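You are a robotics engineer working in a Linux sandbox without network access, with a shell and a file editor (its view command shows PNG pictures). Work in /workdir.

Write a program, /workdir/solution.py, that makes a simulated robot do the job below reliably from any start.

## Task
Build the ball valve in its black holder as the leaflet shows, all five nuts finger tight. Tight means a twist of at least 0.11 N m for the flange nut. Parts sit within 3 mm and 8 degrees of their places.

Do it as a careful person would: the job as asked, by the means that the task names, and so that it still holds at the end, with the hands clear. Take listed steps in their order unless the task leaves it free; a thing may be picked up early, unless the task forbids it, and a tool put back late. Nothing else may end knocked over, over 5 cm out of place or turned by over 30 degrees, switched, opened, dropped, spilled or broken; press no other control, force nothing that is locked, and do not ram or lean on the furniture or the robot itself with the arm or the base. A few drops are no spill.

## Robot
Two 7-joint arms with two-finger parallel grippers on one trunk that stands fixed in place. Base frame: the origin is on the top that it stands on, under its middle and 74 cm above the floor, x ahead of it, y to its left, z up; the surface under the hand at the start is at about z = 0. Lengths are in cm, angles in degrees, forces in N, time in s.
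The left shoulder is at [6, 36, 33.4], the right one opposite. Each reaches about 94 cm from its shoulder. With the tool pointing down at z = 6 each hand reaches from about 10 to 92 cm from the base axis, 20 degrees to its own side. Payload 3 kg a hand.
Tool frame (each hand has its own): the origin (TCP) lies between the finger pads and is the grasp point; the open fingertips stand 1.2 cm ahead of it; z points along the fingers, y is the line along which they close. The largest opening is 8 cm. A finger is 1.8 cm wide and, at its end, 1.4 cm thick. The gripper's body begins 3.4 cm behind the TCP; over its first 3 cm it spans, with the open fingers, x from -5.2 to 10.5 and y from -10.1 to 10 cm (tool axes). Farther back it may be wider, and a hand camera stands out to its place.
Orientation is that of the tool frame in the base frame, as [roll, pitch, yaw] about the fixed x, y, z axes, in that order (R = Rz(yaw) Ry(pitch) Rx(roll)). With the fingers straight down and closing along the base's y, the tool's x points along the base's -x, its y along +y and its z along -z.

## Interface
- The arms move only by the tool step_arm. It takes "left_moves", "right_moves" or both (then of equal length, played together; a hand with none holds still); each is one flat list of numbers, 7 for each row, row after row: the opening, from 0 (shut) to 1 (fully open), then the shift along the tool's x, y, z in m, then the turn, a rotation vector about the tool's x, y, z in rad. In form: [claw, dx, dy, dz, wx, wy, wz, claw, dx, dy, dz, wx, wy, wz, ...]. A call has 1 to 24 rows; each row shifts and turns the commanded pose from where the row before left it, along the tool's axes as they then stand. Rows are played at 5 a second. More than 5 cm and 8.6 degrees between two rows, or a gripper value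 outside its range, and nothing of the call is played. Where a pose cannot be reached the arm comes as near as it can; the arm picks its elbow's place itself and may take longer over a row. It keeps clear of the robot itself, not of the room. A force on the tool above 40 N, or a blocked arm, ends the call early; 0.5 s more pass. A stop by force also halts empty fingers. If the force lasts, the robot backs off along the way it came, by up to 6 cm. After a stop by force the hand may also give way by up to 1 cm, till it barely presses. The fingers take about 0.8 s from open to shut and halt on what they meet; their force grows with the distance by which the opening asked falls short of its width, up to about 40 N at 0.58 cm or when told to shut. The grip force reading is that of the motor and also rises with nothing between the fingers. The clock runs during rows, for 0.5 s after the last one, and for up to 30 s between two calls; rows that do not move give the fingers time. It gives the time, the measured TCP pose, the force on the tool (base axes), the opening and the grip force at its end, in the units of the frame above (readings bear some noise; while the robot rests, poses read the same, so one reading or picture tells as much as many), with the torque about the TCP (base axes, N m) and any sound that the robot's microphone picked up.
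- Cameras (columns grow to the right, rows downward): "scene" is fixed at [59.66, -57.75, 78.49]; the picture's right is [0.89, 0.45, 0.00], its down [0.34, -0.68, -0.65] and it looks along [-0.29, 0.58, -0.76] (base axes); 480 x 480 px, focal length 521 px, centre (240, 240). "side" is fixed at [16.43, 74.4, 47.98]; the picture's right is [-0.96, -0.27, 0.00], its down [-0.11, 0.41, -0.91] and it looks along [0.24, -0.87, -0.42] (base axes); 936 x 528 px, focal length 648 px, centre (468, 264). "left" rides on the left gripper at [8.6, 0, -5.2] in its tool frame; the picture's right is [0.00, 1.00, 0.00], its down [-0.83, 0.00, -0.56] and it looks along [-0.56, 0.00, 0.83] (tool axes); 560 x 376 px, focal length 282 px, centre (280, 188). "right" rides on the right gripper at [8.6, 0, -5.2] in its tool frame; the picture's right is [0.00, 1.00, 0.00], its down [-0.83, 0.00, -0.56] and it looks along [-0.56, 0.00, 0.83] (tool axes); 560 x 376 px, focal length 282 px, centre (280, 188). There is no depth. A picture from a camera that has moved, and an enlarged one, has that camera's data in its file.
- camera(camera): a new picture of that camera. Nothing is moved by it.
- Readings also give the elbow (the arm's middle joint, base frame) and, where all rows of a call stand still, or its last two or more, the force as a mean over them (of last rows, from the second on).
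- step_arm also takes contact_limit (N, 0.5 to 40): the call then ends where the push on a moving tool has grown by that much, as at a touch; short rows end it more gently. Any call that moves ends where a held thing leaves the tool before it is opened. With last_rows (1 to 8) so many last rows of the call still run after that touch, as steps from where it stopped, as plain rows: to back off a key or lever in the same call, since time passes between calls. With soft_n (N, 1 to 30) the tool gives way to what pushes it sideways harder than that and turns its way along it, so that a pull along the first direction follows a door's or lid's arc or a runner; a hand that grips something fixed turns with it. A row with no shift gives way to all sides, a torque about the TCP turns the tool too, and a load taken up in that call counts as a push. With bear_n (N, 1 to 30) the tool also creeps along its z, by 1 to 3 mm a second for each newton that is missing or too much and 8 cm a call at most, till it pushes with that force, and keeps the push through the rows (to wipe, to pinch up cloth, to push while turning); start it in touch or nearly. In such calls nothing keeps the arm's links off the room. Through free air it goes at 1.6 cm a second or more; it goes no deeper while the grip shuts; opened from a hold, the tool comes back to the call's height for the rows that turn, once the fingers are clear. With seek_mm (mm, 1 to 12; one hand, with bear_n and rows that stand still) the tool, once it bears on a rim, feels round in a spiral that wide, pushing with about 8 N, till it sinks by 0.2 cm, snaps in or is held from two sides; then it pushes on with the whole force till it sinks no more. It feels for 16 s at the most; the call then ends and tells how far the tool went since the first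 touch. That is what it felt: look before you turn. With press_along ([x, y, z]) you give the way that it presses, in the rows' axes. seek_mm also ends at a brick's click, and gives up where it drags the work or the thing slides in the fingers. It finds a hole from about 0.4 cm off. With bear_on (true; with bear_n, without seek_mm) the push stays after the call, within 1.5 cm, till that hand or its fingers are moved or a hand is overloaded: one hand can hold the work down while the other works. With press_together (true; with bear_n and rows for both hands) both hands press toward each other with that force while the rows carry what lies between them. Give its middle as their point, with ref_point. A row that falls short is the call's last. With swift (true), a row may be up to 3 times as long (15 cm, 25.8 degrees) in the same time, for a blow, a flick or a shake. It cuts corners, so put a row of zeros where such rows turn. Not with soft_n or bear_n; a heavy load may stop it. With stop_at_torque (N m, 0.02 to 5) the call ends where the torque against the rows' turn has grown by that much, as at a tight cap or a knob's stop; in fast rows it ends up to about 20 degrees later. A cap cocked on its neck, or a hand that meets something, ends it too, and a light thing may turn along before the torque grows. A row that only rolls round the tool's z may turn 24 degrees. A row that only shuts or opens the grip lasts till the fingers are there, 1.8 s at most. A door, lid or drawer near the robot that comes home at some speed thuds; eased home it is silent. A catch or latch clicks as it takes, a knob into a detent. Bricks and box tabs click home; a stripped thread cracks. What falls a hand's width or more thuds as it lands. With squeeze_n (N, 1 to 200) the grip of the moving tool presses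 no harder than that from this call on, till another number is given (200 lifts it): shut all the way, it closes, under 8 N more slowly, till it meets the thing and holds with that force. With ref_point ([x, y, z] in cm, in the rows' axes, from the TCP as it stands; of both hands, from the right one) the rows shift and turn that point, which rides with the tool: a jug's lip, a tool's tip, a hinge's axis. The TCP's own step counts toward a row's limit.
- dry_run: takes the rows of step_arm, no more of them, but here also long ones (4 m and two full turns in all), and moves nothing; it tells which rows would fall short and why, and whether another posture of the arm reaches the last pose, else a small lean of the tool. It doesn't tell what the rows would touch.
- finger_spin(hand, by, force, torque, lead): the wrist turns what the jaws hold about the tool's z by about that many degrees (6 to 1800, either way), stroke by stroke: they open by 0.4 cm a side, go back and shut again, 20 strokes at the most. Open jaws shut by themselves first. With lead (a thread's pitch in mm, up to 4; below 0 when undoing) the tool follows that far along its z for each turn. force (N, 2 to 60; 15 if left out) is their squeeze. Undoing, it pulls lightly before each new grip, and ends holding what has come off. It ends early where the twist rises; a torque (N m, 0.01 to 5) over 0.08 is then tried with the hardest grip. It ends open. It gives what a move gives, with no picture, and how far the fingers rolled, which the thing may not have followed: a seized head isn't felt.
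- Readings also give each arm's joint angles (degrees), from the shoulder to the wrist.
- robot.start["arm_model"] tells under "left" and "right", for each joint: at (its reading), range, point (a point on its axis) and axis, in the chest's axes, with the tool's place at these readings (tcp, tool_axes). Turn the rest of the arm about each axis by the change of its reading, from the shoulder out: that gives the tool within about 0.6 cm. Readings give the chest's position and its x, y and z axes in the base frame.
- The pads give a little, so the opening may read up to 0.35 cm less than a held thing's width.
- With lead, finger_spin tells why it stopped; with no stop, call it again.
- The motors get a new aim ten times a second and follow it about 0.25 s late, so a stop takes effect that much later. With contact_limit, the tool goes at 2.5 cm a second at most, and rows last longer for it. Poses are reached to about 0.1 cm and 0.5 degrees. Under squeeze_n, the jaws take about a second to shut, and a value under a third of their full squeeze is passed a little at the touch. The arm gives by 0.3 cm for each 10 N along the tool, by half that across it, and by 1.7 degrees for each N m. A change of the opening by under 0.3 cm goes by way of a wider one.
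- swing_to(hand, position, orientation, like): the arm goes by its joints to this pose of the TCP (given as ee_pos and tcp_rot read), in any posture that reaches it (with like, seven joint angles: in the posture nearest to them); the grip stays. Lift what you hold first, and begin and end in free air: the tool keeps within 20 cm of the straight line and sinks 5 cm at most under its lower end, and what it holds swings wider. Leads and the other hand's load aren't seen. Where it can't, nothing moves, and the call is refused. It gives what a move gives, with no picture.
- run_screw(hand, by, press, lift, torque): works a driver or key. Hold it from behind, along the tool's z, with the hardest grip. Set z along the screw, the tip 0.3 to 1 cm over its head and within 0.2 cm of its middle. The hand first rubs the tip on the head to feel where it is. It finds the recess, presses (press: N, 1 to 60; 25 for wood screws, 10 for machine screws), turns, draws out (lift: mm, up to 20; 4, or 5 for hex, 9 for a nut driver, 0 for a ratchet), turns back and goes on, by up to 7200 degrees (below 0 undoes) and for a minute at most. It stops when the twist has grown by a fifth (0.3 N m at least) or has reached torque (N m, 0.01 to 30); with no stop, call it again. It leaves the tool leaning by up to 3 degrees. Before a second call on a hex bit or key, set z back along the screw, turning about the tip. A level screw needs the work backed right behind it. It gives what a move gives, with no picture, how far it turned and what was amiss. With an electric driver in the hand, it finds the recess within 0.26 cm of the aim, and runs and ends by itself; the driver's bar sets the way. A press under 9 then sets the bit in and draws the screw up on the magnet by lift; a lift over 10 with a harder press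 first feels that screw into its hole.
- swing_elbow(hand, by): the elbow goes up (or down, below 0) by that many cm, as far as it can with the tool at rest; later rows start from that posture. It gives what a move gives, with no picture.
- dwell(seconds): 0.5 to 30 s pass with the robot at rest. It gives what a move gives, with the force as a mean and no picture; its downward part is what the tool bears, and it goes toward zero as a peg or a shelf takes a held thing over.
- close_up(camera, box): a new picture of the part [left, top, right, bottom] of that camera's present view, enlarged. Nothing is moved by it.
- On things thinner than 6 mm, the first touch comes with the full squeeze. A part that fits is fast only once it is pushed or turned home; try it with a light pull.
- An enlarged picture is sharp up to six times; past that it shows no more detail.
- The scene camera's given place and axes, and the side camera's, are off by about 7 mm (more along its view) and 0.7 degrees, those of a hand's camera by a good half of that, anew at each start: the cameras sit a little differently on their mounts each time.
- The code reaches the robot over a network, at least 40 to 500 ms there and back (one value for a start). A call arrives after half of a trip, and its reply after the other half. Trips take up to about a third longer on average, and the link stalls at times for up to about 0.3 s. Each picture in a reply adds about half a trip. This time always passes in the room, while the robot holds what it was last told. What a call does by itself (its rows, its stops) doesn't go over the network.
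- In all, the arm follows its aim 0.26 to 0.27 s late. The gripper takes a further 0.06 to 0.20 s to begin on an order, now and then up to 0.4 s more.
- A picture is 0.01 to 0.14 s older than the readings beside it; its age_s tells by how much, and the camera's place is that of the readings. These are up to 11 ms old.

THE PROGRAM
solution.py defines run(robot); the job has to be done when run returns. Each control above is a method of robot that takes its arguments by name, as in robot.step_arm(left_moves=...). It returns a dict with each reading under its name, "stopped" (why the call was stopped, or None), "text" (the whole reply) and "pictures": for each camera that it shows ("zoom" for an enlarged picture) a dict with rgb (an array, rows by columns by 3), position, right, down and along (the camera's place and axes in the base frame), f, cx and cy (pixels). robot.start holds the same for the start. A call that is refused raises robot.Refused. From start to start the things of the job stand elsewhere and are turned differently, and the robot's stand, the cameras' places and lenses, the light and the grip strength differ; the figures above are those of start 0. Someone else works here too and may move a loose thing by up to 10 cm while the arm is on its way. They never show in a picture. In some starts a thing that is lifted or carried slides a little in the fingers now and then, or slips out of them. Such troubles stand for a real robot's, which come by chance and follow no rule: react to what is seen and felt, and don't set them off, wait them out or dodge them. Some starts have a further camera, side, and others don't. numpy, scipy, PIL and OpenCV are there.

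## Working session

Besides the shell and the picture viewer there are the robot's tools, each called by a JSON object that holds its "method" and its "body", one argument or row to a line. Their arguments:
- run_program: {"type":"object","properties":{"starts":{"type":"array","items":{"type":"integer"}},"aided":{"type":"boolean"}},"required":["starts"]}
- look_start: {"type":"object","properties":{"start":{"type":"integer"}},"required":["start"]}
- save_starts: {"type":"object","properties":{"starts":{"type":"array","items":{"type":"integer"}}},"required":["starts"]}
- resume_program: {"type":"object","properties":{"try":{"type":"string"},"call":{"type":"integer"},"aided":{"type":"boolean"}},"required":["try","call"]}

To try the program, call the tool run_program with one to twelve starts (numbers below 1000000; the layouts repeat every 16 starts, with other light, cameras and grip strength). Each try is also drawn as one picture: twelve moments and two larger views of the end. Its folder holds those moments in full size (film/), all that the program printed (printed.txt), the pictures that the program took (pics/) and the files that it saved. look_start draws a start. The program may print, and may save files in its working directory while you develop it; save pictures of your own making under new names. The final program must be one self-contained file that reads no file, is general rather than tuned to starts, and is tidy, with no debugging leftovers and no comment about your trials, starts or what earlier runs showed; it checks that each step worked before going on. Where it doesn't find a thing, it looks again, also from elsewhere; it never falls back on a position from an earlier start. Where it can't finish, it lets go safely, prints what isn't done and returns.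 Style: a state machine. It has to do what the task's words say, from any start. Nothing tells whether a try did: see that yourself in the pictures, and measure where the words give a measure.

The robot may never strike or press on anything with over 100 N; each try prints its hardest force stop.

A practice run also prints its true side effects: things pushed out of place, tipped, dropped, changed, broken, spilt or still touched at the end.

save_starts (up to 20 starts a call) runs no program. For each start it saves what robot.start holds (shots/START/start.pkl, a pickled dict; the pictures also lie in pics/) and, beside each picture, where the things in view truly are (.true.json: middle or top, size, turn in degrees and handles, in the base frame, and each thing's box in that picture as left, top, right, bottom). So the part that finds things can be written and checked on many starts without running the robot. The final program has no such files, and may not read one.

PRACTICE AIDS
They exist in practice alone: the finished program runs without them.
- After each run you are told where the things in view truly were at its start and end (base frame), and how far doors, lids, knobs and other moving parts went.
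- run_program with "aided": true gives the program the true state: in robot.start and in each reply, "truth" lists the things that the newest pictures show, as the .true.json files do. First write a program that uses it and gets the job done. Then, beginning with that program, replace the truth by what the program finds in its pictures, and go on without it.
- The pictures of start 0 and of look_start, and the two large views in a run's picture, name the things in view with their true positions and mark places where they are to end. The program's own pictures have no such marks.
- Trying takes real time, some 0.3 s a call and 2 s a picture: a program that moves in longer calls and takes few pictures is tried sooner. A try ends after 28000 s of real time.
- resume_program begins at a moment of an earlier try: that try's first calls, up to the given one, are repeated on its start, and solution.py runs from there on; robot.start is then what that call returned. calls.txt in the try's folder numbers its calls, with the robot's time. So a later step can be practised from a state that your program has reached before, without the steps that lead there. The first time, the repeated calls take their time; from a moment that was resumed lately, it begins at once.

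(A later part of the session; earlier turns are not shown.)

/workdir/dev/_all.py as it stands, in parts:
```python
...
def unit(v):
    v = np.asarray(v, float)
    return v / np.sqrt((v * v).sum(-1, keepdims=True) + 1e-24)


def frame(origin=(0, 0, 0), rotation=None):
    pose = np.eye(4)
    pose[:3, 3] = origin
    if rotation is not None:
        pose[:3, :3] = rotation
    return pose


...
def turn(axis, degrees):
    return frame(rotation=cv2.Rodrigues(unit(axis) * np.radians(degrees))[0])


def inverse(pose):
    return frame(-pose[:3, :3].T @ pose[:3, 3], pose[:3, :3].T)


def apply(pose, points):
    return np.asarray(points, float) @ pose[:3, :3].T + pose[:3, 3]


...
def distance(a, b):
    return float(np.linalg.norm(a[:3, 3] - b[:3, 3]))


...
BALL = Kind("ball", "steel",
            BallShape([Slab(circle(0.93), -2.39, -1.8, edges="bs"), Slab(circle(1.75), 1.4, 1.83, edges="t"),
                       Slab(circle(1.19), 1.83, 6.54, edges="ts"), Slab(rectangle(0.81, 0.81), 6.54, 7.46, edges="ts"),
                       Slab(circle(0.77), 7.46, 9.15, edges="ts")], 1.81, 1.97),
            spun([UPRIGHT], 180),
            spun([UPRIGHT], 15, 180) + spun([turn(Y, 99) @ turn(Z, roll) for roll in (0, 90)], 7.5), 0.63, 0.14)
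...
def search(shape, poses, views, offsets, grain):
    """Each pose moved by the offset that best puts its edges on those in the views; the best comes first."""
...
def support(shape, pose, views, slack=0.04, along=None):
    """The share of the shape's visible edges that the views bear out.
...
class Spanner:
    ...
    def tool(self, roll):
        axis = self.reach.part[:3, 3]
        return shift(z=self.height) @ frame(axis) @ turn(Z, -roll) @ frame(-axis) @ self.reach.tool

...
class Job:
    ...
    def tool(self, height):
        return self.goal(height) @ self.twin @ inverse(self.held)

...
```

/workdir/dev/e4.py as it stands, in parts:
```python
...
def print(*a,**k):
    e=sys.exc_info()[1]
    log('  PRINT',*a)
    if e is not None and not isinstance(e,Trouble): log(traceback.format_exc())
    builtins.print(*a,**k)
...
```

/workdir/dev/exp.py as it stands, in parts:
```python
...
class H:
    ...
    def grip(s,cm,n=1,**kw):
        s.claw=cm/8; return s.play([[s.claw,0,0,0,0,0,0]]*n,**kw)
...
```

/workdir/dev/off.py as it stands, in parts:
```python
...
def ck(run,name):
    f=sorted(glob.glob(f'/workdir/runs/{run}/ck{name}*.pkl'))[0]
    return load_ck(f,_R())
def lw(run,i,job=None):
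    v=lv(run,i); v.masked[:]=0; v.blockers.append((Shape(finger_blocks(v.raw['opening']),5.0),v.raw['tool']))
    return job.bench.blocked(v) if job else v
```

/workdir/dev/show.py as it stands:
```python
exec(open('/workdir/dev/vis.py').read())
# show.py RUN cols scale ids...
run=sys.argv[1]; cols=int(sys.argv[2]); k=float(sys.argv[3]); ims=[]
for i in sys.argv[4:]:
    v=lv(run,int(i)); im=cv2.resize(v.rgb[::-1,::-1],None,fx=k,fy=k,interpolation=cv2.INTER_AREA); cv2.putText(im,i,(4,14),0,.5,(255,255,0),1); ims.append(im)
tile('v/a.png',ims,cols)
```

```bash
cd /workdir; sed -n 1,260p src/l_job.py
```

```text
# ---------------------------------------------------------------- the job


@dataclass(eq=False)
class Step:
    """One part of the leaflet.  The heights are counted from its place, which is in the holder's frame."""
    kind: Kind
    place: np.ndarray
    entry: float  # where it first meets what guides it
    release: float  # from where it finds home by itself
    on_stem: bool = False


def lever_place(yaw=0.0, sag=0.0):
    """The lever on the stem.  Till its nut is tight, its end hangs down by some degrees."""
    return turn(Z, yaw) @ shift(z=11.05 + 0.02 * sag) @ turn(Y, sag) @ shift(x=-HUB)


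STUD_NUTS = [Step(NUT, shift(*stud, 7.98), 1.35, 0.95) for stud in STUDS]
STEPS = [
    Step(SEAT, shift(-1.9, 0, 4), 4.15, 1.9),
    Step(SEAT, shift(1.9, 0, 4), 4.15, 1.9),
    Step(BALL, shift(z=4), 5.0, 0.3),
    Step(THRUST_WASHER, shift(z=6.0), 7.35, 4.3, True),
    Step(GASKET, shift(z=6.4), 2.45, 1.5),
    Step(BONNET, shift(z=7.3), 6.65, 1.5, True),
    *STUD_NUTS,
    Step(PACKING_RING, shift(z=8.87), 4.7, 1.5, True),
    Step(BUSH, shift(z=9.9), 3.95, 0.6, True),
    Step(LEVER, lever_place(), 2.65, 0.35, True),
    Step(STEEL_WASHER, shift(z=11.7), 1.6, 1.1, True),
    Step(NUT, shift(z=12.4), 1.4, 1.0, True),
]
STEM_TOP = 13.15
SAGS = (0, 3.5, 7)
LEVER_YAW = 2.5  # the last nut drags the stem clockwise through the play in the lever's hole; this evens that out
SETBACKS = 12  # how often one step may go wrong


class Job:
    """The state machine.  Each state does one thing, checks it and returns the next state."""

    def __init__(self, robot):
        self.todo = list(STEPS)
        self.bench = Bench(robot, [step.kind for step in STEPS])
        self.setbacks = 0
        self.spot = None  # where the present part lies
        self.passed = []  # spots whose parts could not be taken
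        self.tried = []  # ways of taking it that failed
        self.arm = self.grip = None
        self.held = None  # the part's pose in the tool's frame
        self.placing = self.twin = None  # how the hand will put it in
        self.placed = None  # where it was seen after that
        self.doubtful = []  # the stud nuts that may have eased since they were tightened
        self.rounds = 0  # how many of them have been tried again
        self.squared = False  # whether the stem is known to stand along the pipe

    @property
    def step(self):
        return self.todo[0]

    @property
    def kind(self):
        return self.step.kind

    def run(self):
        state = self.orient
        while state:
            state = self.advance(state)

    def advance(self, state):
        try:
            state = state()
        except Exception as trouble:
            print(f"{self.kind.name if self.todo else 'at the end'}: {trouble}")
            self.setbacks += 1
            state = self.recover
        return self.give_up if state and self.setbacks > SETBACKS else state

    def next_state(self):
        if not self.bench.calibrated:
            return self.orient
        if self.held is not None:
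            return self.put_down
        if self.placed is not None:
            return self.inspect
        if self.doubtful:
            return self.go_round
        if not self.todo:
            return self.finish
        return self.square_up if self.kind is LEVER and not self.squared else self.find

    # ------------------------------------------------------------ states

    def orient(self):
        self.bench.find_fixtures()
        return self.survey

    def survey(self):
        """Note where the parts lie.  The ball is tall, so its place has to be known exactly from the start."""
        self.bench.note_racks()
        self.bench.survey()
        self.bench.find(BALL)
        return self.find

    def find(self):
        others = [spot for spot in self.bench.spots if spot.kind is self.kind and spot not in self.passed]
        self.spot = self.bench.find(self.kind, self.passed if others else [])
        return self.pick

    def pick(self):
        """Take the part in a grip that lets it be put in or, failing that, be laid somewhere better."""
        bench, kind, refused = self.bench, self.kind, []
        for options, onward in self.ways_to_pick():
            options = [option for option in options if not any(map(option.like, refused))]
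            options.sort(key=lambda option: sum(map(option.like, self.tried)))
            if reach := self.approach(options, self.goal(0)[:3, 3]):
                break
            refused += options
        else:
            self.passed.append(self.spot)
            raise Trouble("it cannot be reached")
        view = bench.close_view(self.arm, apply(reach.part, reach.grip.centre), min(2 * kind.reach + 2, 10))
        part = fit(kind.shape, reach.part, self.spot.views + [view], (0.1, 0.1, 0.05, 2, 2, 3), (0.2, 0.12, 0.07, 0.05))
        if merit(kind, part, [view]) < 0.6:
            raise Trouble("it has moved")
        self.tried.append(reach)
        self.close_on(reach, part)
        bench.spots, self.placed = [spot for spot in bench.spots if spot is not self.spot], None
        self.haul(shift(z=2) @ self.arm.aim, step=0.5)
        self.haul(shift(z=HOVER - 2) @ self.arm.aim)
        self.measure_held()
        self.tried = []
        return onward

    def carry(self):
        """Bring the part to just above its place."""
        terrain = self.bench.terrain()
        options = place_options(self.grip, self.held, self.goals(), terrain)
        for option in diverse(reachable(self.arm, options, self.step.entry + 3), 4):
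            self.placing, self.twin = option, inverse(self.goal(0)) @ option.part
            if self.bring(self.tool(self.step.entry + 1.3), self.tool(option.lift), option.joints, terrain):
                break
        else:
            raise Trouble("its place cannot be reached")
        if self.measure_held():
            self.setbacks += 1
            return self.carry
        return self.insert

    def insert(self):
        """Lower the part onto or into its place, and let go."""
        arm, step = self.arm, self.step
        nudges = [(0, 0), (0, 0)] + [radius * n for radius in (0.08, 0.16) for n in hexagon(1).normals]
        for attempt, nudge in enumerate(nudges):
            if step.on_stem:
                self.measure_stem([self.bench.close_view(arm, apply(self.bench.holder, [0, 0, 11.5]), 5)])
            heights = [step.entry + 0.65, step.entry + 0.35, *np.linspace(step.entry + 0.1, self.placing.lift + 0.03, 5)]
            way = [shift(*nudge) @ self.tool(height) for height in heights]
            if not arm.move(way[0], step=0.25, contact_limit=4) and not arm.home_in(way[1], step=0.15, contact_limit=4):
                arm.home_in(*way[2:], step=0.15, contact_limit=4)
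            self.check_grip()
            if attempt in ((0, 1, 2) if step.kind is NUT else (1,)) and not self.grip.thin and not self.is_in():
                arm.feel_in()
                self.check_grip()
            if self.is_in():
                self.placed = arm.pose @ self.held
                self.let_go(self.placing.opening)
                return self.check
            self.haul(at_height(arm.aim, self.tool(step.entry + 1.3)[2, 3]), step=0.5)
            if self.measure_held():
                self.setbacks += 1
                return self.carry
        self.squared = False
        raise Trouble("it does not go in")

    def check(self):
        """Draw back and see where the part has come to rest."""
        point, views = apply(self.goal(0), self.kind.focus), []
        for rise in (6, 10):
            self.arm.move(shift(z=rise) @ self.arm.aim)
            views.append(self.bench.close_view(self.arm, point + 2.5 * Z * (point[2] < 10), 10))
        return self.inspect(views)

    def inspect(self, views=()):
        """Look at the part's place, from further sides while there is doubt."""
        bench, kind, views = self.bench, self.kind, list(views)
        point, worth, home = apply(self.goal(0), kind.focus), 0.0, False
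        for arm in [self.arm] * 5 + [bench.other(self.arm)] * 2:
            if len(views) > 1:
                self.measure_stem(views)
                self.placed, worth = self.seek_placed(views)
                home = self.height(self.placed) < (self.step.release + 0.15 if kind is NUT else 0.22) \
                    and tilt_of(self.placed) < 11
            if len(views) > 4 or len(views) > 2 and home and worth > 0.7 or home and worth > 0.8:
                break
            if view := bench.look(arm, point + 2.5 * Z * (point[2] < 10), 12, views):
                views.append(bench.blocked(view))
        if worth > 0.6 and home:
            return self.tick_off if kind is not NUT else self.steady if self.step.on_stem else self.screw
        self.squared = False
        if worth <= 0.6:
            self.placed = None
            bench.survey(point)
            raise Trouble("it is not in its place")
        self.spot = Spot(self.placed[:3, 3], {kind: (self.placed, worth)}, views)
        self.setbacks += 1
        return self.pick

    def square_up(self):
        """Turn the ball along the pipe by the square of its stem, so that the lever will fit."""
        bench, yaw = self.bench, self.stem_yaw()
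        if reach := self.approach(squaring_options(bench, self.ball)):
            self.arm.sink_to(reach.raised)
            self.arm.set_opening(0)
            gripped = abs(self.arm.opening - reach.grip.width) < 0.12
            if gripped:
                self.swivel(-yaw)
                bench.built[BALL.shape] = [bench.holder @ turn(Z, -yaw) @ inverse(bench.holder) @ self.ball]
            self.arm.set_opening(reach.opening)
            self.arm.move(shift(z=HOVER) @ self.arm.aim)
            if not gripped:
                raise Trouble("the square of the stem was missed")
        self.squared = True
        return self.find

    def steady(self):
        """Keep the lever along the pipe with one hand, so that the stem cannot turn with its nut."""
        self.fork_lever(self.measure_lever())
        return self.screw

    def screw(self):
        home = self.goal(0)
        if self.step.on_stem:
            home[:2, 3] = (home + self.placed)[:2, 3] / 2
        self.placed = self.fasten(self.placed, home).nut
        if self.step is STUD_NUTS[-1]:
            self.doubtful = [0, 1, 2]
        return self.tick_off

    def go_round(self):
        """Tightening one stud nut eases the others, so go round till each bears its twist without giving."""
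        nuts, index = self.bench.built[NUT.shape], self.doubtful[0]
        spanner = self.fasten(nuts[index], self.bench.holder @ STUD_NUTS[index].place)
        nuts[index] = spanner.nut
        self.rounds += 1
        self.doubtful.pop(0)
        if spanner.given > 7 and self.rounds < 8:
            self.doubtful = [(index + k) % 4 for k in (1, 2, 3)]
        return self.next_state()

    def put_down(self):
        """Lay the part on an open stretch of the table, upright if the grip allows."""
        bench, arm = self.bench, self.arm
        terrain = bench.terrain()
        options = place_options(self.grip, self.held, bench.resting_places(self.kind, arm, terrain), terrain)
        for option in diverse(reachable(arm, cheapest(options, 150), 6), 4):
            low = shift(z=0.03) @ option.raised
            if self.bring(shift(z=1.5) @ low, low, option.joints, terrain):
                self.haul(low, step=0.2, contact_limit=4)
```

```bash
cd /workdir; sed -n 261,520p src/l_job.py
```

```text
                self.let_go(option.opening)
                bench.spots.append(Spot(option.part[:3, 3], {self.kind: (option.part, 1.5)}))
                self.setbacks += 1
                return self.next_state()
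        raise Trouble("there is no place to lay it")

    def tick_off(self):
        self.bench.built.setdefault(self.kind.shape, []).append(self.placed)
        self.bench.wanted.remove(self.kind)
        self.bench.chart()
        self.todo.pop(0)
        self.setbacks, self.passed, self.placed = 0, [], None
        return self.next_state()

    def recover(self):
        self.free_lever()
        return self.next_state()

    def finish(self):
        """Let go of the lever, see that it lies along the pipe and take the hands away."""
        self.free_lever()
        yaw = self.measure_lever()
        if abs(yaw - LEVER_YAW) > 3:
            self.fork_lever(yaw)
            raise Trouble("the lever had to be set straight")
        self.withdraw()
        print("The valve is built.")

    def give_up(self):
        """Lay down what is held, take the hands away and say what is left."""
        for action in (self.free_lever, self.put_down, self.lower_and_release, self.withdraw):
            if self.held is not None or action in (self.free_lever, self.withdraw):
                    action()
        left = ["the stud nuts' last tightening"] * bool(self.doubtful) + [step.kind.name for step in self.todo]
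        print("Not done:", ", ".join(left or ["setting the lever along the pipe"]))

    # ------------------------------------------------------------ places

    @property
    def ball(self):
        return self.bench.built[BALL.shape][0]

    def stem_yaw(self):
        return wrap(yaw_of(self.ball) - yaw_of(self.bench.holder), 180)

    def goal(self, height):
        """The pose that the part should have at this height above its place."""
        holder, step = self.bench.holder, self.step
        pose = shift(z=height) @ holder @ step.place
        if not step.on_stem:
            return pose
        along = min(step.kind.lowest(pose), STEM_TOP) - self.ball[2, 3]
        lean = (apply(self.ball, along * Z) - holder[:3, 3]) * [1, 1, 0]
        return frame(lean * (np.clip((height - 2.5) / 2, 0, 1) if step.kind is BONNET else 1)) @ pose

    def goals(self):
        return Goals(self.goal(0) @ np.array(self.kind.twins), np.zeros(len(self.kind.twins)), self.step.release)

    def tool(self, height):
        return self.goal(height) @ self.twin @ inverse(self.held)

    def height(self, part):
        return (apply(part, self.kind.focus) - apply(self.goal(0), self.kind.focus))[2]

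    def is_in(self):
        return self.height(self.arm.pose @ self.held) < self.step.release + 0.15

    def ways_to_pick(self):
        """Lists of ways to pick the part, each with the state that follows; firm grips come first."""
        bench, kind = self.bench, self.kind
        terrain, poses = bench.terrain(self.spot), self.spot.pose @ np.array(kind.twins)
        exact = [grip for grip in grips_of(kind) if grip.exact]
        for least_bite in (0.6, 0.35):
            yield plan(bench, exact, poses, least_bite, self.goals(), terrain), self.carry
            rests = bench.resting_places(kind, bench.arms_for(self.spot.point)[0], terrain)
            yield plan(bench, grips_of(kind), poses, least_bite, rests, terrain), self.put_down

    # ------------------------------------------------------------ moves

    def approach(self, options, *points):
        """Go to hover over the first of the options that an arm really reaches."""
        for option in options:
            self.bench.use(option.arm, option.tool[:3, 3], *points)
            self.arm, self.grip = option.arm, option.grip
            if self.arm.get_above(option.raised, option.joints):
                self.arm.claw = min(option.opening, WIDE_OPEN)
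                if not self.arm.move(shift(z=HOVER) @ option.raised):
                    return option
        return None

    def close_on(self, reach, part):
        arm = self.arm
        tool = shift(z=reach.lift) @ part @ inverse(reach.part) @ reach.tool
        arm.sink_to(tool)
        if arm.pose[2, 3] > tool[2, 3] + 0.3:
            raise Trouble("the fingers met something")
        arm.set_opening(0)
        if abs(arm.opening - reach.grip.width + 0.1) > 0.3:
            arm.set_opening(reach.opening)
            raise Trouble("the grip missed")
        self.held = reach.grip.centred(inverse(arm.pose) @ part)

    def haul(self, *poses, **options):
        """Move with the part in hand."""
        stopped = self.arm.move(*poses, **options)
        self.check_grip()
        return stopped

    def check_grip(self):
        if self.arm.opening < 0.3:
            point = self.arm.pose[:3, 3]
            self.let_go(WIDE_OPEN)
            self.bench.survey(point)
            raise Trouble("it slipped out")

    def bring(self, hover, low, joints, terrain):
        """Carry the part to the hovering pose, no higher than it has to go, if the low pose is in reach from there."""
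        arm = self.arm
        self.bench.use(arm, hover[:3, 3])
        way = arm.chain.forward(np.linspace(arm.joints, arm.chain.solve(hover[None], joints[None])[0][0], 61))[0]
        way[0], way[-1] = arm.aim, hover
        load = apply(self.held, np.vstack([self.kind.shape.hull, self.kind.shape.rims[0]]))
        gaps = np.minimum(terrain.hand_gaps(way, self.grip.width), terrain.gaps(way, load))[:, 2]
        needed = ndimage.maximum_filter1d(way[:, 2, 3] - gaps + 2, 9)
        needed[0], needed[-1] = max(needed[0], way[0, 2, 3]), max(needed[-1], hover[2, 3])
        heights = np.maximum.accumulate(needed)
        path = [at_height(pose, z) for pose, z in zip(way[::4], heights[::4])]
        if heights.max() < 2 * CRUISE and arm.can_move(*path, low):
            return not self.haul(*path, hover)
        arrived = arm.get_above(low, joints)
        self.check_grip()
        return arrived and not self.haul(hover)

    def let_go(self, opening):
        self.arm.set_opening(opening)
        self.held = None

    def lower_and_release(self):
        gap = self.bench.terrain().gaps(self.arm.aim[None], apply(self.held, self.kind.shape.hull))[0, 0]
        self.arm.move(shift(z=0.2 - gap) @ self.arm.aim, step=0.25, contact_limit=4)
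        self.let_go(self.grip.width + 1)

    def withdraw(self):
        for arm in sorted(self.bench.arms, key=lambda arm: arm is not self.bench.active):
            if arm.parked is None:
                arm.park(arm.base + 50 * X)

    def swivel(self, degrees):
        """Turn the hand about the stem."""
        holder = self.bench.holder
        turns = [holder @ turn(Z, part) @ inverse(holder) for part in np.linspace(0, degrees, 2 + int(abs(degrees) / 4))]
        if self.arm.move(*[change @ self.arm.aim for change in turns[1:]], step=0.7, turn_step=4):
            raise Trouble("the stem does not turn")

    def fork_lever(self, yaw):
        """Set the fingers loosely round the lever's end, which must stay free to rise, and turn it along the pipe."""
        bench = self.bench
        reach = self.approach(steadying_options(bench, bench.holder @ lever_place(yaw, SAGS[1])))
        if reach is None:
            raise Trouble("the lever cannot be held")
        self.arm.steadying = True
        if self.arm.sink_to(reach.tool):
            raise Trouble("the fingers met the lever")
        self.arm.set_opening(reach.grip.width + 0.25)
        self.swivel(LEVER_YAW - yaw)
        bench.built[LEVER.shape] = [bench.holder @ lever_place(LEVER_YAW, SAGS[1])]
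        bench.chart()

    def free_lever(self):
        for arm in self.bench.arms:
            if arm.steadying:
                arm.set_opening(arm.claw + 2)
                arm.steadying = False
                self.bench.chart()
                arm.move(shift(z=HOVER) @ arm.aim, step=1.5)

    def fasten(self, nut, home):
        reach = self.approach(spin_options(self.bench, nut, home))
        if reach is None:
            raise Trouble("the fingers cannot get at the nut")
        spanner = Spanner(self.bench, reach, nut)
        spanner.fasten()
        return spanner

    # ------------------------------------------------------------ measuring

    def measure_held(self):
        """See whether the part has slid or tipped between the fingers; follow it and say so if it has."""
        kind, tool = self.kind, self.arm.pose
        before = tool @ self.held
        view = self.bench.close_view(self.arm, apply(before, kind.focus) - 0.4 * Z, min(2 * kind.reach + 3, 12))
        after = slid(kind, before, apply(before, self.grip.centre), tool[:3, 1], view)
        if after is before or apply(inverse(tool) @ after, kind.shape.hull)[:, 2].min() > FINGERTIP:
            return False
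        self.held = inverse(tool) @ after
        if support(kind.shape, after, [view], 0.06) < 0.7 * kind.clarity:
            raise Trouble("it has shifted in the fingers")
        return True

    def measure_stem(self, views):
        """Follow the ball, which is free to turn and to lean a little."""
        bench = self.bench
        if BALL.shape in bench.built:
            load = [] if self.held is None else [(self.kind.shape, self.arm.pose @ self.held)]
            upright = bench.holder @ shift(z=4) @ turn(Z, self.stem_yaw())
            spread = (0.03, 0.03, 0.02, 1.5, 1.5, 0 if self.squared else 3 if BONNET.shape in bench.built else 15)
            clear = [view.without(BALL.shape, load) for view in views]
            bench.built[BALL.shape] = [fit(BALL.shape, self.ball, clear, spread, (0.2, 0.12, 0.07, 0.05, 0.04), upright)]

    def measure_lever(self):
        """Look at the lever on the stem and return its turn from the pipe."""
        bench, views = self.bench, []
        middle = apply(bench.holder @ lever_place(), -2 * X)
        for arm in [bench.active] * 2 + [bench.other(bench.active)] * 2:
            if view := bench.look(arm, middle, 17, views):
                views.append(bench.blocked(view).without(LEVER.shape))
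            if len(views) > 1:
                poses = [bench.holder @ lever_place(yaw, sag) for yaw in np.arange(-45, 46, 1.5) for sag in SAGS]
                found = [pose for _, pose in search(LEVER.shape, poses, views, grid(0, 1), LEVER.grain)[:3]]
                lever, worth = best_fit(LEVER, found, views, (0.1, 0.15, 0.15, 1, 2, 1))
                if worth > 0.7:
                    bench.built[LEVER.shape] = [lever]
                    return yaw_of(inverse(bench.holder) @ lever)
        raise Trouble("the lever is not to be seen")

    def seek_placed(self, views):
        """The pose of the part that has been let go, at home unless it is plainly higher, and its merit."""
        kind, goal = self.kind, self.goal(0)
        poses = [goal @ turn(Z, yaw) for yaw in (range(0, 60, 10) if kind is NUT else [0])]
        if kind is LEVER:
            poses = [goal @ inverse(lever_place()) @ lever_place(yaw, sag) for yaw in range(-9, 10, 3) for sag in SAGS]
        offsets = grid(0.1, 0.1, np.arange(0, self.step.entry + 0.5, 0.1))
        low, high = ([pose for _, pose in search(kind.shape, poses, views, each, kind.grain)[:2]]
                     for each in (grid(0, 1), offsets))
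        home = best_fit(kind, low, views, (0.05, 0.05, 0.04, 1, 1, 3))
        elsewhere = best_fit(kind, high, views, (0.05, 0.05, 0.15, 3, 3, 6))
        best = elsewhere if elsewhere[1] > home[1] + 0.08 else home
        if best[1] < 0.75 and len(views) > 2:
            askew = [goal @ frame(kind.focus) @ turn(axis, tilt) @ shift(*-np.array(kind.focus))
                     for tilt in (7, 14, 21, 28) for axis in circle(2).sample(0.8)[1] @ np.eye(2, 3)]
            offsets = grid(0.4, 0.2, np.arange(0.2, self.step.entry + 1, 0.2))
            found = [pose for _, pose in search(kind.shape, askew, views, offsets, 1.5 * kind.grain)[:4]]
            tipped = best_fit(kind, found, views, (0.2, 0.2, 0.2, 5, 5, 6))
            best = tipped if tipped[1] > max(best[1] + 0.15, 0.75) else best
        return best


def run(robot):
    Job(robot).run()
```

```bash
cd /workdir; cp -r src dev/src_ctx10; cat dev/hooks.py dev/e4.py dev/off.py dev/exam.py dev/mk.sh dev/lg.sh; ls runs | tail -12
```

```text
# ---- development hooks
import pickle, time, traceback
np.set_printoptions(precision=2,suppress=True,linewidth=200)
LOG=open('log.txt','w')
DEV=dict(calls=0,time=0.,truth={},n=0,t0=time.time())
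import builtins
def log(*a): builtins.print('[%d %.0fs]'%(DEV['calls'],DEV['time']),*a,file=LOG,flush=True)
class Spy:
    def __init__(s,robot): s._r=robot; s.start=robot.start; s.Refused=robot.Refused
    def __getattr__(s,name):
        f=getattr(s._r,name)
        def call(**kw):
            DEV['calls']+=1
            try: r=f(**kw)
            except s.Refused as e:
                DEV['calls']-=1; log('REFUSED',name,kw.get('hand'),np.round(kw.get('position',0),1),str(e)[:200]); raise
            DEV['time']=r.get('time',DEV['time']); DEV['last']=r
            for t in r.get('truth') or []: DEV['truth'][(t['name'],tuple(t['centre']))]=t
            if r.get('truth'): DEV['now']=r['truth']
            if name not in('camera','close_up'):
                ex=[l for l in r['text'].split('\n') if l and not l.startswith(('time','left_','right_','chest','stops so')) and 'allow a turn' not in l and 'every row is in reach' not in l]
                if ex: log('   !',name,['touch' if 'changed by as much' in e or 'torque grew' in e else e[:260] for e in ex])
            return r
        return call
_picture=Arm.picture
def picture(self,point=None,size=None):
    v=_picture(self,point,size); DEV['n']+=1; v.id=DEV['n']; v.hand=self.name
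    pickle.dump(dict(rgb=v.rgb,f=v.f,centre=v.centre,reported=v.reported,pose=v.pose,tool=self.pose,opening=self.opening,hand=self.name,truth=DEV['last'].get('truth'),point=point,size=size,call=DEV['calls'],tag=DEV.get('tag')),open('v%03d.pkl'%v.id,'wb'))
    return v
Arm.picture=picture
# ---- job hooks
import io, os
NAMES={'valve seat':'seat','valve ball':'ball','bonnet gasket':'gasket','valve bonnet':'bonnet','flange nut':'nut','valve lever':'lever'}
def idmap(robot):
    D={'robot':robot}
    for i,K in enumerate(KINDS):
        D['k%d'%i]=K; D['s%d'%i]=K.shape
    for i,S in enumerate(STEPS): D['step%d'%i]=S
    for n in 'HOLDER HOLDER_MARKS RACKS SHOULDERS PEGS TRAYS LEAFLET_STAND'.split(): D[n]=globals()[n]
    return D
def save_ck(job,state,robot):
    R={id(v):k for k,v in idmap(robot).items()}
    class P(pickle.Pickler):
        def persistent_id(s,o):
            if id(o) in R: return R[id(o)]
            if isinstance(o,Terrain): return 'none'
            if isinstance(o,type) and o.__name__ in globals() and globals()[o.__name__] is o: return 'cls:'+o.__name__
        def reducer_override(s,o):
            if type(o).__name__ in globals() and globals()[type(o).__name__] is type(o) and hasattr(o,'__dict__'):
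                d=dict(o.__dict__)
                if isinstance(o,View): d['_gradients']={}; d['_responses']={}
                return object.__new__,(type(o),),d
            return NotImplemented
    rd=job.bench.arms[0].readings; rd.pop('pictures',None)
    with open('ck%04d_%s.pkl'%(DEV['calls'],state),'wb') as f: P(f).dump((job,state,DEV['calls'],DEV['n']))
def load_ck(path,robot):
    D=idmap(robot)
    class U(pickle.Unpickler):
        def persistent_load(s,k): return None if k=='none' else globals()[k[4:]] if k.startswith('cls:') else D[k]
    job,state,DEV['calls'],DEV['n']=U(open(path,'rb')).load()
    job.bench.chart()
    return job,state
def hf(job,T):
    L=inverse(job.bench.holder)@T; return '%s yaw %.1f tilt %.1f'%(L[:3,3].round(2),yaw_of(L),tilt_of(L))
def truths(job,names=None,near=None,r=8):
    out=[]
    for t in DEV.get('now') or []:
        n=NAMES.get(t['name'],t['name']); c=np.array(t['centre'])
        if (names is None or n in names) and np.linalg.norm((c-near)[:2])<r and 'housing' not in n and 'leaflet' not in n:
            out.append('%s %s y%d t%d'%(n[:6],apply(inverse(job.bench.holder),c).round(1),wrap(t['yaw']-yaw_of(job.bench.holder)),t['tilt']))
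    return '; '.join(out)
def wrap_method(cls,name,after):
    f=getattr(cls,name)
    def g(self,*a,**k):
        pre=dict(self.__dict__); r=f(self,*a,**k); after(self,r,pre,*a,**k); return r
    g.__name__=name; setattr(cls,name,g)
JOB=[None]
def _held(j,r,pre):
    d=inverse(pre['held'])@j.held; fo=j.kind.focus
    log('  held v%d'%DEV['n'],'same' if not r else 'MOVED %s rot %s'%((apply(j.held,fo)-apply(pre['held'],fo)).round(2),np.degrees(rotvec(j.held@inverse(pre['held']))).round(1)),apply(j.held,fo).round(2),'open %.2f |'%j.arm.opening,*[apply(inverse(j.arm.pose),t['centre']).round(1) for t in DEV.get('now') or [] if NAMES.get(t['name'],t['name'])==j.kind.name and np.linalg.norm(t['centre']-j.arm.pose[:3,3])<7])
wrap_method(Job,'measure_held',_held)
wrap_method(Job,'measure_stem',lambda j,r,pre,V: BALL.shape in j.bench.built and log('  stem',[v.id for v in V],'top',apply(inverse(j.bench.holder)@j.ball,[0,0,9.15]).round(2),'yaw %.1f'%j.stem_yaw(),'|',truths(j,['ball'],j.ball[:3,3])))
wrap_method(Job,'seek_placed',lambda j,r,pre,V: log('  placed',[v.id for v in V],hf(j,r[0]),'h %.2f merit %.2f'%(j.height(r[0]),r[1]),'|',truths(j,[j.kind.name],r[0][:3,3],5 if j.kind is LEVER else 1.8)))
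wrap_method(Spanner,'measure',lambda p,r,pre: log('  nut v%d'%DEV['n'],hf(JOB[0],p.nut),'h %.2f'%p.height,'|',truths(JOB[0],['nut'],p.nut[:3,3],1.5),truths(JOB[0],['ball','lever'],p.nut[:3,3],6) if p.nut[2,3]>11 else ''))
wrap_method(Spanner,'spin',lambda p,r,pre,*a,**k: log('  spin',a,r))
_tighten=Spanner.tighten
def tighten(p):
    DEV['tq']=[]; r=_tighten(p); log('  tighten',r,'need %.3f given %.0f'%(p.needed,p.given),*DEV.pop('tq')); return r
Spanner.tighten=tighten
_play=Arm.play
def play(a,rows,**o):
    y=yaw_of(a.pose); r=_play(a,rows,**o)
    if 'tq' in DEV and 'stop_at_torque' in o: DEV['tq'].append('rolled %.1f open %.2f G %.0f F %s'%(wrap(y-yaw_of(a.pose)),a.opening,a.readings[a.name+'_grasp_force'],a.readings[a.name+'_contact_force']))
    return r
Arm.play=play
wrap_method(Job,'measure_lever',lambda j,r,pre: log('  lever v%d yaw %.1f'%(DEV['n'],r),hf(j,j.bench.built[LEVER.shape][0]),'|',truths(j,['ball','lever'],j.ball[:3,3],6)))
wrap_method(Job,'approach',lambda j,r,pre,O,*p: log('  approach',len(O),None if r is None else '#%d %s cost %.1f lean %.0f yaw %.0f lift %.2f w %.2f'%([o is r for o in O].index(True),r.arm.name,r.cost,angle_between(r.tool[:3,2],-Z),yaw_of(r.tool@DOWN),r.lift,r.grip.width)))
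wrap_method(Job,'close_on',lambda j,r,pre,reach,part: log('  gripped %.2f'%j.arm.opening,'refit',(part[:3,3]-reach.part[:3,3]).round(2),'err',(inverse(shift(z=reach.lift)@part@inverse(reach.part)@reach.tool)@j.arm.pose)[:3,3].round(2),'F',j.arm.readings[j.arm.name+'_contact_force']))
def _isin(j,r,pre):
    P=j.arm.pose@j.held; h=j.height(P)
    log('  in' if r else '  NOT IN','h %.2f'%h,'off',(apply(P,j.kind.focus)-apply(j.goal(h),j.kind.focus))[:2].round(2),'F',j.arm.readings[j.arm.name+'_contact_force'],'T',j.arm.readings[j.arm.name+'_wrist_torque'])
wrap_method(Job,'is_in',_isin)
wrap_method(Bench,'examine',lambda b,r,pre,spot,kind: log('  examine',kind.name,r,[v.id for v in spot.views],hf(JOB[0],spot.pose),{k.name[:6]:round(g[1],2) for k,g in spot.guesses.items()},'|',truths(JOB[0],None,spot.pose[:3,3],2.6 if kind is LEVER else 1.5)))
wrap_method(Bench,'survey',lambda b,r,pre,*a: log('  survey',a,' '.join('%s%.2f(%.0f,%.0f)'%(s.kind.name[:4],s.merit(s.kind),*apply(inverse(b.holder),s.point)[:2]) for s in b.spots if s.kind)))
import builtins,sys,resource
def print(*a,**k):
    e=sys.exc_info()[1]
    log('  PRINT',*a)
    if e is not None and not isinstance(e,Trouble): log(traceback.format_exc())
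    builtins.print(*a,**k)
cv2.setNumThreads(1)
MAXSET=7; MAXREAL=6000
def STOP(job,state): return job.setbacks>=MAXSET or time.time()-DEV['t0']>MAXREAL
def run(robot):
    spy=Spy(robot); state='orient'
    try:
        if 'arm_model' in robot.start and not os.path.exists('/workdir/dev/resume_%s'%robot.start.get('time')): job=Job(spy)
        else:
            job,state=load_ck(open('/workdir/dev/resume.txt').read().strip(),spy)
            job.bench.arms[0].readings.update({k:v for k,v in robot.start.items() if k!='pictures'})
        JOB[0]=job; state=getattr(job,state)
        while state:
            log(state.__name__.upper(),job.kind.name if job.todo else '','cpu %.0f real %.0f rss %d'%(time.process_time(),time.time()-DEV['t0'],resource.getrusage(0).ru_maxrss/1024))
            if state.__name__ not in ('tick_off','recover'): save_ck(job,state.__name__,spy)
            if STOP and STOP(job,state): break
            state=job.advance(state)
        print('left:',len(job.todo),'sim %.0f cpu %.0f'%(DEV['time'],time.process_time()))
    except Exception: log(traceback.format_exc()); builtins.print('CRASH see log')
# offline access to checkpoints: exec this, then job,state=ck(run,name)
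exec(open('/workdir/dev/vis.py').read())
import io,os,traceback
DEV=dict(calls=0,n=0)
def log(*a): print(*a)
_s=open('/workdir/dev/e4.py').read(); exec(_s[:_s.index('def truths(')])
class _R:
    class Refused(Exception): pass
def ck(run,name):
    f=sorted(glob.glob(f'/workdir/runs/{run}/ck{name}*.pkl'))[0]
    return load_ck(f,_R())
def lw(run,i,job=None):
    v=lv(run,i); v.masked[:]=0; v.blockers.append((Shape(finger_blocks(v.raw['opening']),5.0),v.raw['tool']))
    return job.bench.blocked(v) if job else v
# exam.py RUN...: re-run locate+settle on logged examinations, against truth
exec(open('/workdir/dev/off.py').read())
import re
NM={'valve seat':'seat','valve ball':'ball','bonnet gasket':'gasket','valve bonnet':'bonnet','flange nut':'nut','valve lever':'lever'}
KN={k.name:k for k in KINDS}
def cases(run):
    L=open(f'runs/{run}/log.txt').read().split('\n')
    for l in L:
        m=re.match(r'\[(\d+) .*examine ([a-z ]+) True \[([\d, ]+)\] \[([^\]]+)\]',l)
        if m:
            f=glob.glob(f'runs/{run}/ck{int(m[1]):04d}_*.pkl')
            if not f: continue
            j,_=load_ck(f[0],_R()); K=KN[m[2]]; V=[lw(run,int(i),j) for i in m[3].split(',')]
            p=apply(j.bench.holder,np.array(m[4].split(),float))
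            T=[t for t in V[-1].raw['truth'] or [] if NM.get(t['name'],t['name'])==K.name]
            if T: yield j,K,V,p,min(T,key=lambda t:np.linalg.norm(t['centre']-p))
CEN={'ball':(0,0,3.4),'bonnet':(0,0,.8),'lever':(-2.37,0,0)}
if __name__=='__main__':
  for run in sys.argv[1:]:
    for j,K,V,p,t in cases(run):
        g=j.bench.ground; P,w=locate(K,V,p,.5,g,True); under=g.height(apply(P,K.shape.rims[0])); o=''
        e=lambda P:(apply(P,CEN.get(K.name,(0,0,0)))-t['centre']).round(2)
        for rest in (UPRIGHT,FLIPPED):
            tilt=align((P@rest)[:3,2],Z)
            if angle_of(tilt)<25:
                for z in np.unique(under):
                    lev=frame(P[:3,3],(tilt@P)[:3,:3]); lev[2,3]+=z-K.lowest(lev); d=distance(lev,P)
                    if d<.45:
                        lev,w2=best_fit(K,[lev],V,(.2,.2,.02,0,0,10)); o+=' | z%.1f d%.2f w%.2f %s'%(z,d,w2,e(lev))
        print(run[9:],K.name[:6],'t%d'%t['tilt'],'est t%.0f w%.2f'%(tilt_of(P),w),e(P),o,flush=True)
cd /workdir; cat src/*.py dev/hooks.py $1 > solution.py
python3 dev/smoke.py | tail -${N:-4}
#!/bin/sh
# condensed log: lg.sh RUN [from] [to]
grep -v "step_arm \['touch'\]" /workdir/runs/$1/log.txt | sed -n "${2:-1},${3:-\$}p" | sed 's/stopped in row \([0-9]*\) ([a-z]* hand):/row\1/; s/array(//g; s/  */ /g; s/\[ /[/g; s/ \]/]/g' | cut -c1-${W:-210}
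019_start7
019_start8
020_start1
021_start0
022_start1
022_start18
022_start21
022_start22
022_start26
022_start27
022_start29
022_start31
```

```bash
cd /workdir; W=170 sh dev/lg.sh 022_start27 | grep -v "head pan" | awk '/FIND ball/{p=1} /FIND thrust/{p=0} p' | head -60; echo; W=200 sh dev/lg.sh 022_start31 | grep -v "head pan" | sed -n 1,45p
```

```text
[137 240s] FIND ball cpu 57 real 314 rss 283
[146 260s] examine ball True [46, 47, 48] [-25.81 17.25 1.86] yaw 171.4 tilt 99.7 {'ball': 0.78} | 
[146 260s] PICK ball cpu 61 real 330 rss 283
[146 260s] approach 0 None
[149 268s] approach 2 #0 left cost 3.1 lean 28 yaw 180 lift 0.06 w 1.19
[154 274s] gripped 1.16 refit [0.06 -0.05 -0.09] err [0.07 0.04 -0.08] F [0.6, 0.2, 0.0]
[157 276s] held v50 same [-5.19 -0. 2.48] open 1.15 | [-1.8 0. 2.]
[157 276s] PUT_DOWN ball cpu 63 real 345 rss 294
[162 289s] FIND ball cpu 64 real 355 rss 294
[169 300s] examine ball True [51, 52, 53] [-43.22 21.22 1.77] yaw 107.5 tilt 99.2 {'ball': 0.78} | 
[169 300s] PICK ball cpu 68 real 369 rss 294
[172 308s] approach 1 #0 left cost 3.8 lean 43 yaw -68 lift 0.32 w 1.19
[177 314s] gripped 1.14 refit [-0. -0.03 0.] err [0.11 0. -0.02] F [-0.4, -0.7, -0.3]
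[180 316s] held v55 same [4.12 -0. 4.] open 1.15 | [0.5 0.1 2.9]
[180 316s] CARRY ball cpu 68 real 379 rss 294
[184 326s] held v56 MOVED [-3.02 0.01 2.61] rot [-0. -45.4 0.] [1.11 0.01 6.6] open 1.15 | [0.2 0.1 3.]
[184 326s] CARRY ball cpu 69 real 390 rss 294
[187 330s] held v57 same [1.11 0.01 6.6] open 1.14 | [0.3 0. 3.]
[187 330s] INSERT ball cpu 69 real 395 rss 294
[190 338s] NOT IN h 2.71 off [0.1 -0.05] F [-1.7, 1.0, -1.0] T [0.03, 0.01, 0.0]
[192 340s] held v58 same [1.11 0.01 6.6] open 1.15 | [0.1 -0.1 3.]
[195 349s] NOT IN h 2.27 off [0.09 0.17] F [0.7, 1.4, -2.8] T [0.0, -0.06, -0.04]
[196 359s] ! step_arm ['the left tool went since the first touch: [0.26, -0.25, -2.4]', 'row2 it sank and bears again, or is held from two sides; the commanded pose is no
[196 359s] in h -0.17 off [0.14 -0.16] F [-0.4, -0.4, -2.7] T [0.0, 0.0, -0.01]
[197 361s] CHECK ball cpu 70 real 426 rss 294
[201 364s] placed [59, 60] [0.01 0.04 4.] yaw 4.5 tilt 0.5 h 0.00 merit 1.21 | ball [0. -0. 7.4] y-173 t0
[201 364s] TICK_OFF ball cpu 70 real 429 rss 294

[0 0s] ORIENT seat cpu 0 real 0 rss 102
[50 82s] SURVEY seat cpu 3 real 56 rss 309
[81 130s] survey () seat0.80(-16,-6) seat0.80(-23,-6) gask1.09(-32,5) leve1.21(27,4) bonn1.11(-7,-14) pack1.02(7,-12) glan1.01(11,2) nut0.99(34,-20) nut1.03(31,-5) nut1.08(18,-21) thru0.79(-17,2) nut1
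[97 189s] examine ball True [29, 30] [-16.98 -25.02 2.38] yaw -167.9 tilt 0.0 {'ball': 1.15} | ball [-17. -25.1 5.8] y12 t0
[97 189s] FIND seat cpu 51 real 266 rss 309
[103 201s] examine seat True [31, 32] [-16.48 -6.64 2.85] yaw 179.5 tilt 2.8 {'seat': 1.21} | seat [-16.5 -6.5 2.7] y0 t0
[103 201s] PICK seat cpu 52 real 274 rss 309
[109 217s] approach 6 #0 left cost 1.7 lean 3 yaw -136 lift 0.00 w 0.62
[114 223s] gripped 0.63 refit [-0.02 0.02 0.01] err [-0.09 0.09 -0.09] F [-1.3, 0.3, 0.6]
[117 225s] held v34 same [0.09 -0. 2.19] open 0.63 | [0.3 0. 2.2]
[117 225s] CARRY seat cpu 53 real 290 rss 309
[122 234s] held v35 MOVED [0.76 0.01 0.49] rot [0. 30.4 0.] [0.85 0.01 2.68] open 0.63 | [0.2 -0.1 2.3]
[122 234s] CARRY seat cpu 53 real 301 rss 309
[122 234s] PRINT seat: its place cannot be reached
[122 234s] RECOVER seat cpu 53 real 301 rss 309
[122 234s] PUT_DOWN seat cpu 53 real 301 rss 309
[123 234s] ! dry_run ["left hand would fall short: row 14, 15, 16, 17 (row 14: the arm would meet the robot's body; short by 3.5 cm and 6.0 degrees; another posture of the arm reaches the last pose)"]
[125 238s] ! swing_to ['heard: thud, thud', 'stopped (left hand): the held thing left the tool; the commanded pose is now the measured one']
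[132 246s] survey ([17.85, 13.98, 67.01]),) seat0.80(-23,-6) leve1.21(27,4) bonn1.11(-7,-14) pack1.02(7,-12) glan1.01(11,2) nut0.99(34,-20) nut1.03(31,-5) nut1.08(18,-21) nut1.00(18,-1) ball1.15(-17,-
[132 246s] PRINT seat: it slipped out
[132 246s] RECOVER seat cpu 65 real 330 rss 309
[132 246s] FIND seat cpu 65 real 330 rss 309
[136 263s] examine seat True [39, 40] [-23.05 -6.45 2.57] yaw 178.4 tilt 4.0 {'seat': 1.15} | seat [-23. -6.5 2.7] y0 t0
[136 263s] PICK seat cpu 67 real 340 rss 309
[141 284s] approach 5 #0 right cost 2.4 lean 8 yaw 44 lift 0.00 w 0.62
[146 289s] gripped 0.63 refit [-0.01 -0.02 -0.05] err [0.14 -0.03 0.04] F [0.3, -0.5, 0.2]
[149 292s] held v42 same [-0.52 0. 2.04] open 0.63 | [-0.5 -0. 1.8]
[149 292s] CARRY seat cpu 67 real 359 rss 309
[152 296s] held v43 same [-0.52 0. 2.04] open 0.63 | [-0.5 -0. 1.8]
[152 296s] INSERT seat cpu 67 real 366 rss 309
[155 303s] NOT IN h 2.79 off [0.03 -0.02] F [-0.1, 0.3, -0.4] T [-0.01, 0.0, 0.01]
[157 304s] held v44 same [-0.52 0. 2.04] open 0.63 | [-0.4 -0. 1.9]
[160 309s] NOT IN h 4.04 off [-0.06 0.14] F [0.8, 1.0, 1.0] T [0.0, 0.0, 0.02]
[161 314s] ! step_arm ['the right tool went since the first touch: [-0.02, 0.01, -2.39]', 'row2 it sank and bears again, or is held from two sides; the commanded pose is now the measured one']
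[161 314s] in h 1.57 off [-0.07 0.07] F [-0.2, -0.7, 0.7] T [0.02, -0.02, 0.0]
[162 315s] CHECK seat cpu 68 real 388 rss 309
[166 318s] placed [45, 46] [-1.91 0.01 4.] yaw -1.2 tilt 0.0 h 0.00 merit 0.87 | seat [-2. -0. 4.] y0 t0
[166 318s] TICK_OFF seat cpu 68 real 391 rss 309
[166 318s] FIND seat cpu 68 real 391 rss 309
[189 353s] REFUSED swing_to right [22.8 2.4 37.] it found no way there; nothing moved
[191 359s] REFUSED swing_to right [22.8 2.4 37.] it found no way there; nothing moved
[191 359s] REFUSED swing_to right [21.4 1.9 37.] it found no way there; nothing moved
[193 361s] REFUSED swing_to right [21.4 1.9 37.] it found no way there; nothing moved
[205 380s] survey () seat0.80(-16,-6) seat0.80(-23,-6) gask1.17(-27,20) leve1.21(27,4) bonn1.10(-7,-14) pack0.95(7,-12) glan0.96(11,2) nut1.23(34,-20) nut1.03(18,-1) nut1.01(45,-10) nut1.43(18,-21) nu
[213 424s] examine seat False [59, 60, 61] [-16.5 -6.5 2.7] yaw 45.0 tilt 0.0 {'seat': 0.5} | 
```

```bash
cd /workdir; export OMP_NUM_THREADS=1; cat dev/heldset.py | head -40; python3 dev/show.py 022_start27 3 0.9 50 55 56
```

```text
exec(open('/workdir/dev/off.py').read())
import collections
R=collections.defaultdict(list)
for run in sys.argv[1:]:
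    for f in sorted(glob.glob(f'/workdir/runs/{run}/ck*_carry.pkl')+glob.glob(f'/workdir/runs/{run}/ck*_insert.pkl')):
        try: j,_=load_ck(f,_R())
        except Exception as e: print(run,e); break
        v=lw(run,DEV['n'],j); K=j.kind; P=v.raw['tool']@j.held
        n=len(v.model_edges(K.shape,P)[0])
        R[K.name].append('%s:%d %.2f/%d'%(run[-2:].strip('t'),DEV['n'],support(K.shape,P,[v],.06)/K.clarity,n))
for k,r in R.items(): print(k,' '.join(r))
```

View /workdir/v/a.png

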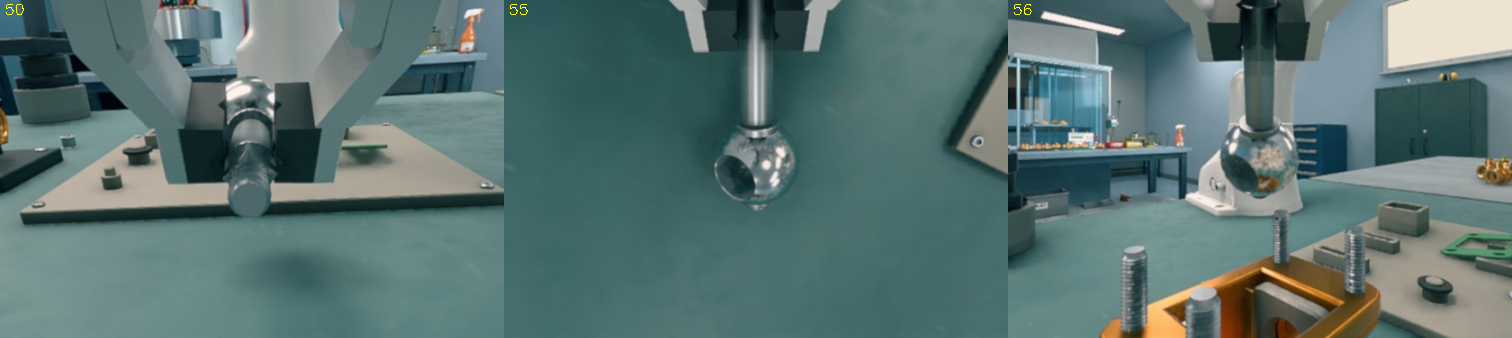

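```bash
cd /workdir; export OMP_NUM_THREADS=1; cat > dev/t1.py <<'E'
exec(open('/workdir/dev/off.py').read())
j,_=ck('022_start27','0180'); v=lw('022_start27',55,j); K=BALL; tool=v.raw['tool']; P=tool@j.held
pinched=apply(P,j.grip.centre); axis=tool[:3,1]
print('grip',apply(inverse(tool),pinched))
for d in range(-75,76,5):
    Q=frame(pinched)@turn(axis,d)@frame(-pinched)@P
    out=[]
    for yaw in range(0,180,15):
        s,R=search(K.shape,[Q@turn(Z,yaw)],[v],np.outer(np.arange(-.1,2,.08),unit(np.cross(axis,np.cross(axis,Z)))),K.grain)[0]
        out.append((round(s,2),yaw,round(support(K.shape,R,[v],.06),2),round(distance(R,Q),2)))
    print(d,out[0],max(out))
E
python3 dev/t1.py
```

```text
grip [-0.336  0.     0.954]
-75 (1.08, 0, 0.14, 0.22) (1.36, 120, 0.18, 0.1)
-70 (1.36, 0, 0.24, 0.38) (1.78, 135, 0.23, 1.02)
-65 (1.37, 0, 0.22, 1.18) (1.84, 15, 0.19, 1.26)
-60 (1.43, 0, 0.17, 0.94) (1.73, 60, 0.22, 0.86)
-55 (1.15, 0, 0.18, 1.9) (1.99, 45, 0.19, 1.98)
-50 (0.98, 0, 0.17, 1.02) (1.78, 30, 0.25, 0.86)
-45 (1.28, 0, 0.16, 1.9) (2.11, 30, 0.17, 1.98)
-40 (1.03, 0, 0.18, 1.5) (1.54, 135, 0.14, 1.82)
-35 (1.49, 0, 0.32, 0.02) (1.62, 75, 0.38, 0.62)
-30 (2.28, 0, 0.4, 0.38) (2.35, 90, 0.43, 0.46)
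-25 (2.67, 0, 0.43, 0.94) (2.67, 0, 0.43, 0.94)
-20 (2.69, 0, 0.33, 1.66) (2.69, 0, 0.33, 1.66)
-15 (3.53, 0, 0.37, 1.9) (3.55, 15, 0.29, 1.98)
-10 (2.52, 0, 0.35, 1.98) (2.85, 15, 0.36, 1.98)
-5 (2.25, 0, 0.31, 1.66) (2.57, 15, 0.31, 0.78)
0 (1.97, 0, 0.27, 1.98) (2.39, 75, 0.31, 1.74)
5 (1.57, 0, 0.26, 1.82) (2.13, 135, 0.32, 1.74)
10 (0.94, 0, 0.27, 1.5) (1.74, 45, 0.27, 1.98)
15 (0.62, 0, 0.18, 0.06) (1.85, 45, 0.3, 1.82)
20 (0.32, 0, 0.22, 1.42) (1.74, 45, 0.32, 1.5)
25 (0.35, 0, 0.2, 1.98) (1.03, 45, 0.27, 1.42)
30 (0.78, 0, 0.23, 1.82) (0.83, 135, 0.22, 1.42)
35 (0.77, 0, 0.25, 1.9) (0.77, 0, 0.25, 1.9)
40 (1.25, 0, 0.22, 1.9) (1.25, 0, 0.22, 1.9)
45 (1.79, 0, 0.25, 1.98) (1.79, 120, 0.25, 1.98)
50 (1.38, 0, 0.27, 0.86) (1.84, 150, 0.32, 1.18)
55 (0.84, 0, 0.27, 1.34) (1.09, 120, 0.22, 1.82)
60 (0.3, 0, 0.22, 0.1) (0.86, 165, 0.3, 0.02)
65 (0.22, 0, 0.17, 1.9) (0.43, 60, 0.19, 1.9)
70 (0.72, 0, 0.16, 1.98) (0.86, 60, 0.14, 1.98)
75 (0.27, 0, 0.14, 0.38) (0.35, 120, 0.14, 0.7)
```

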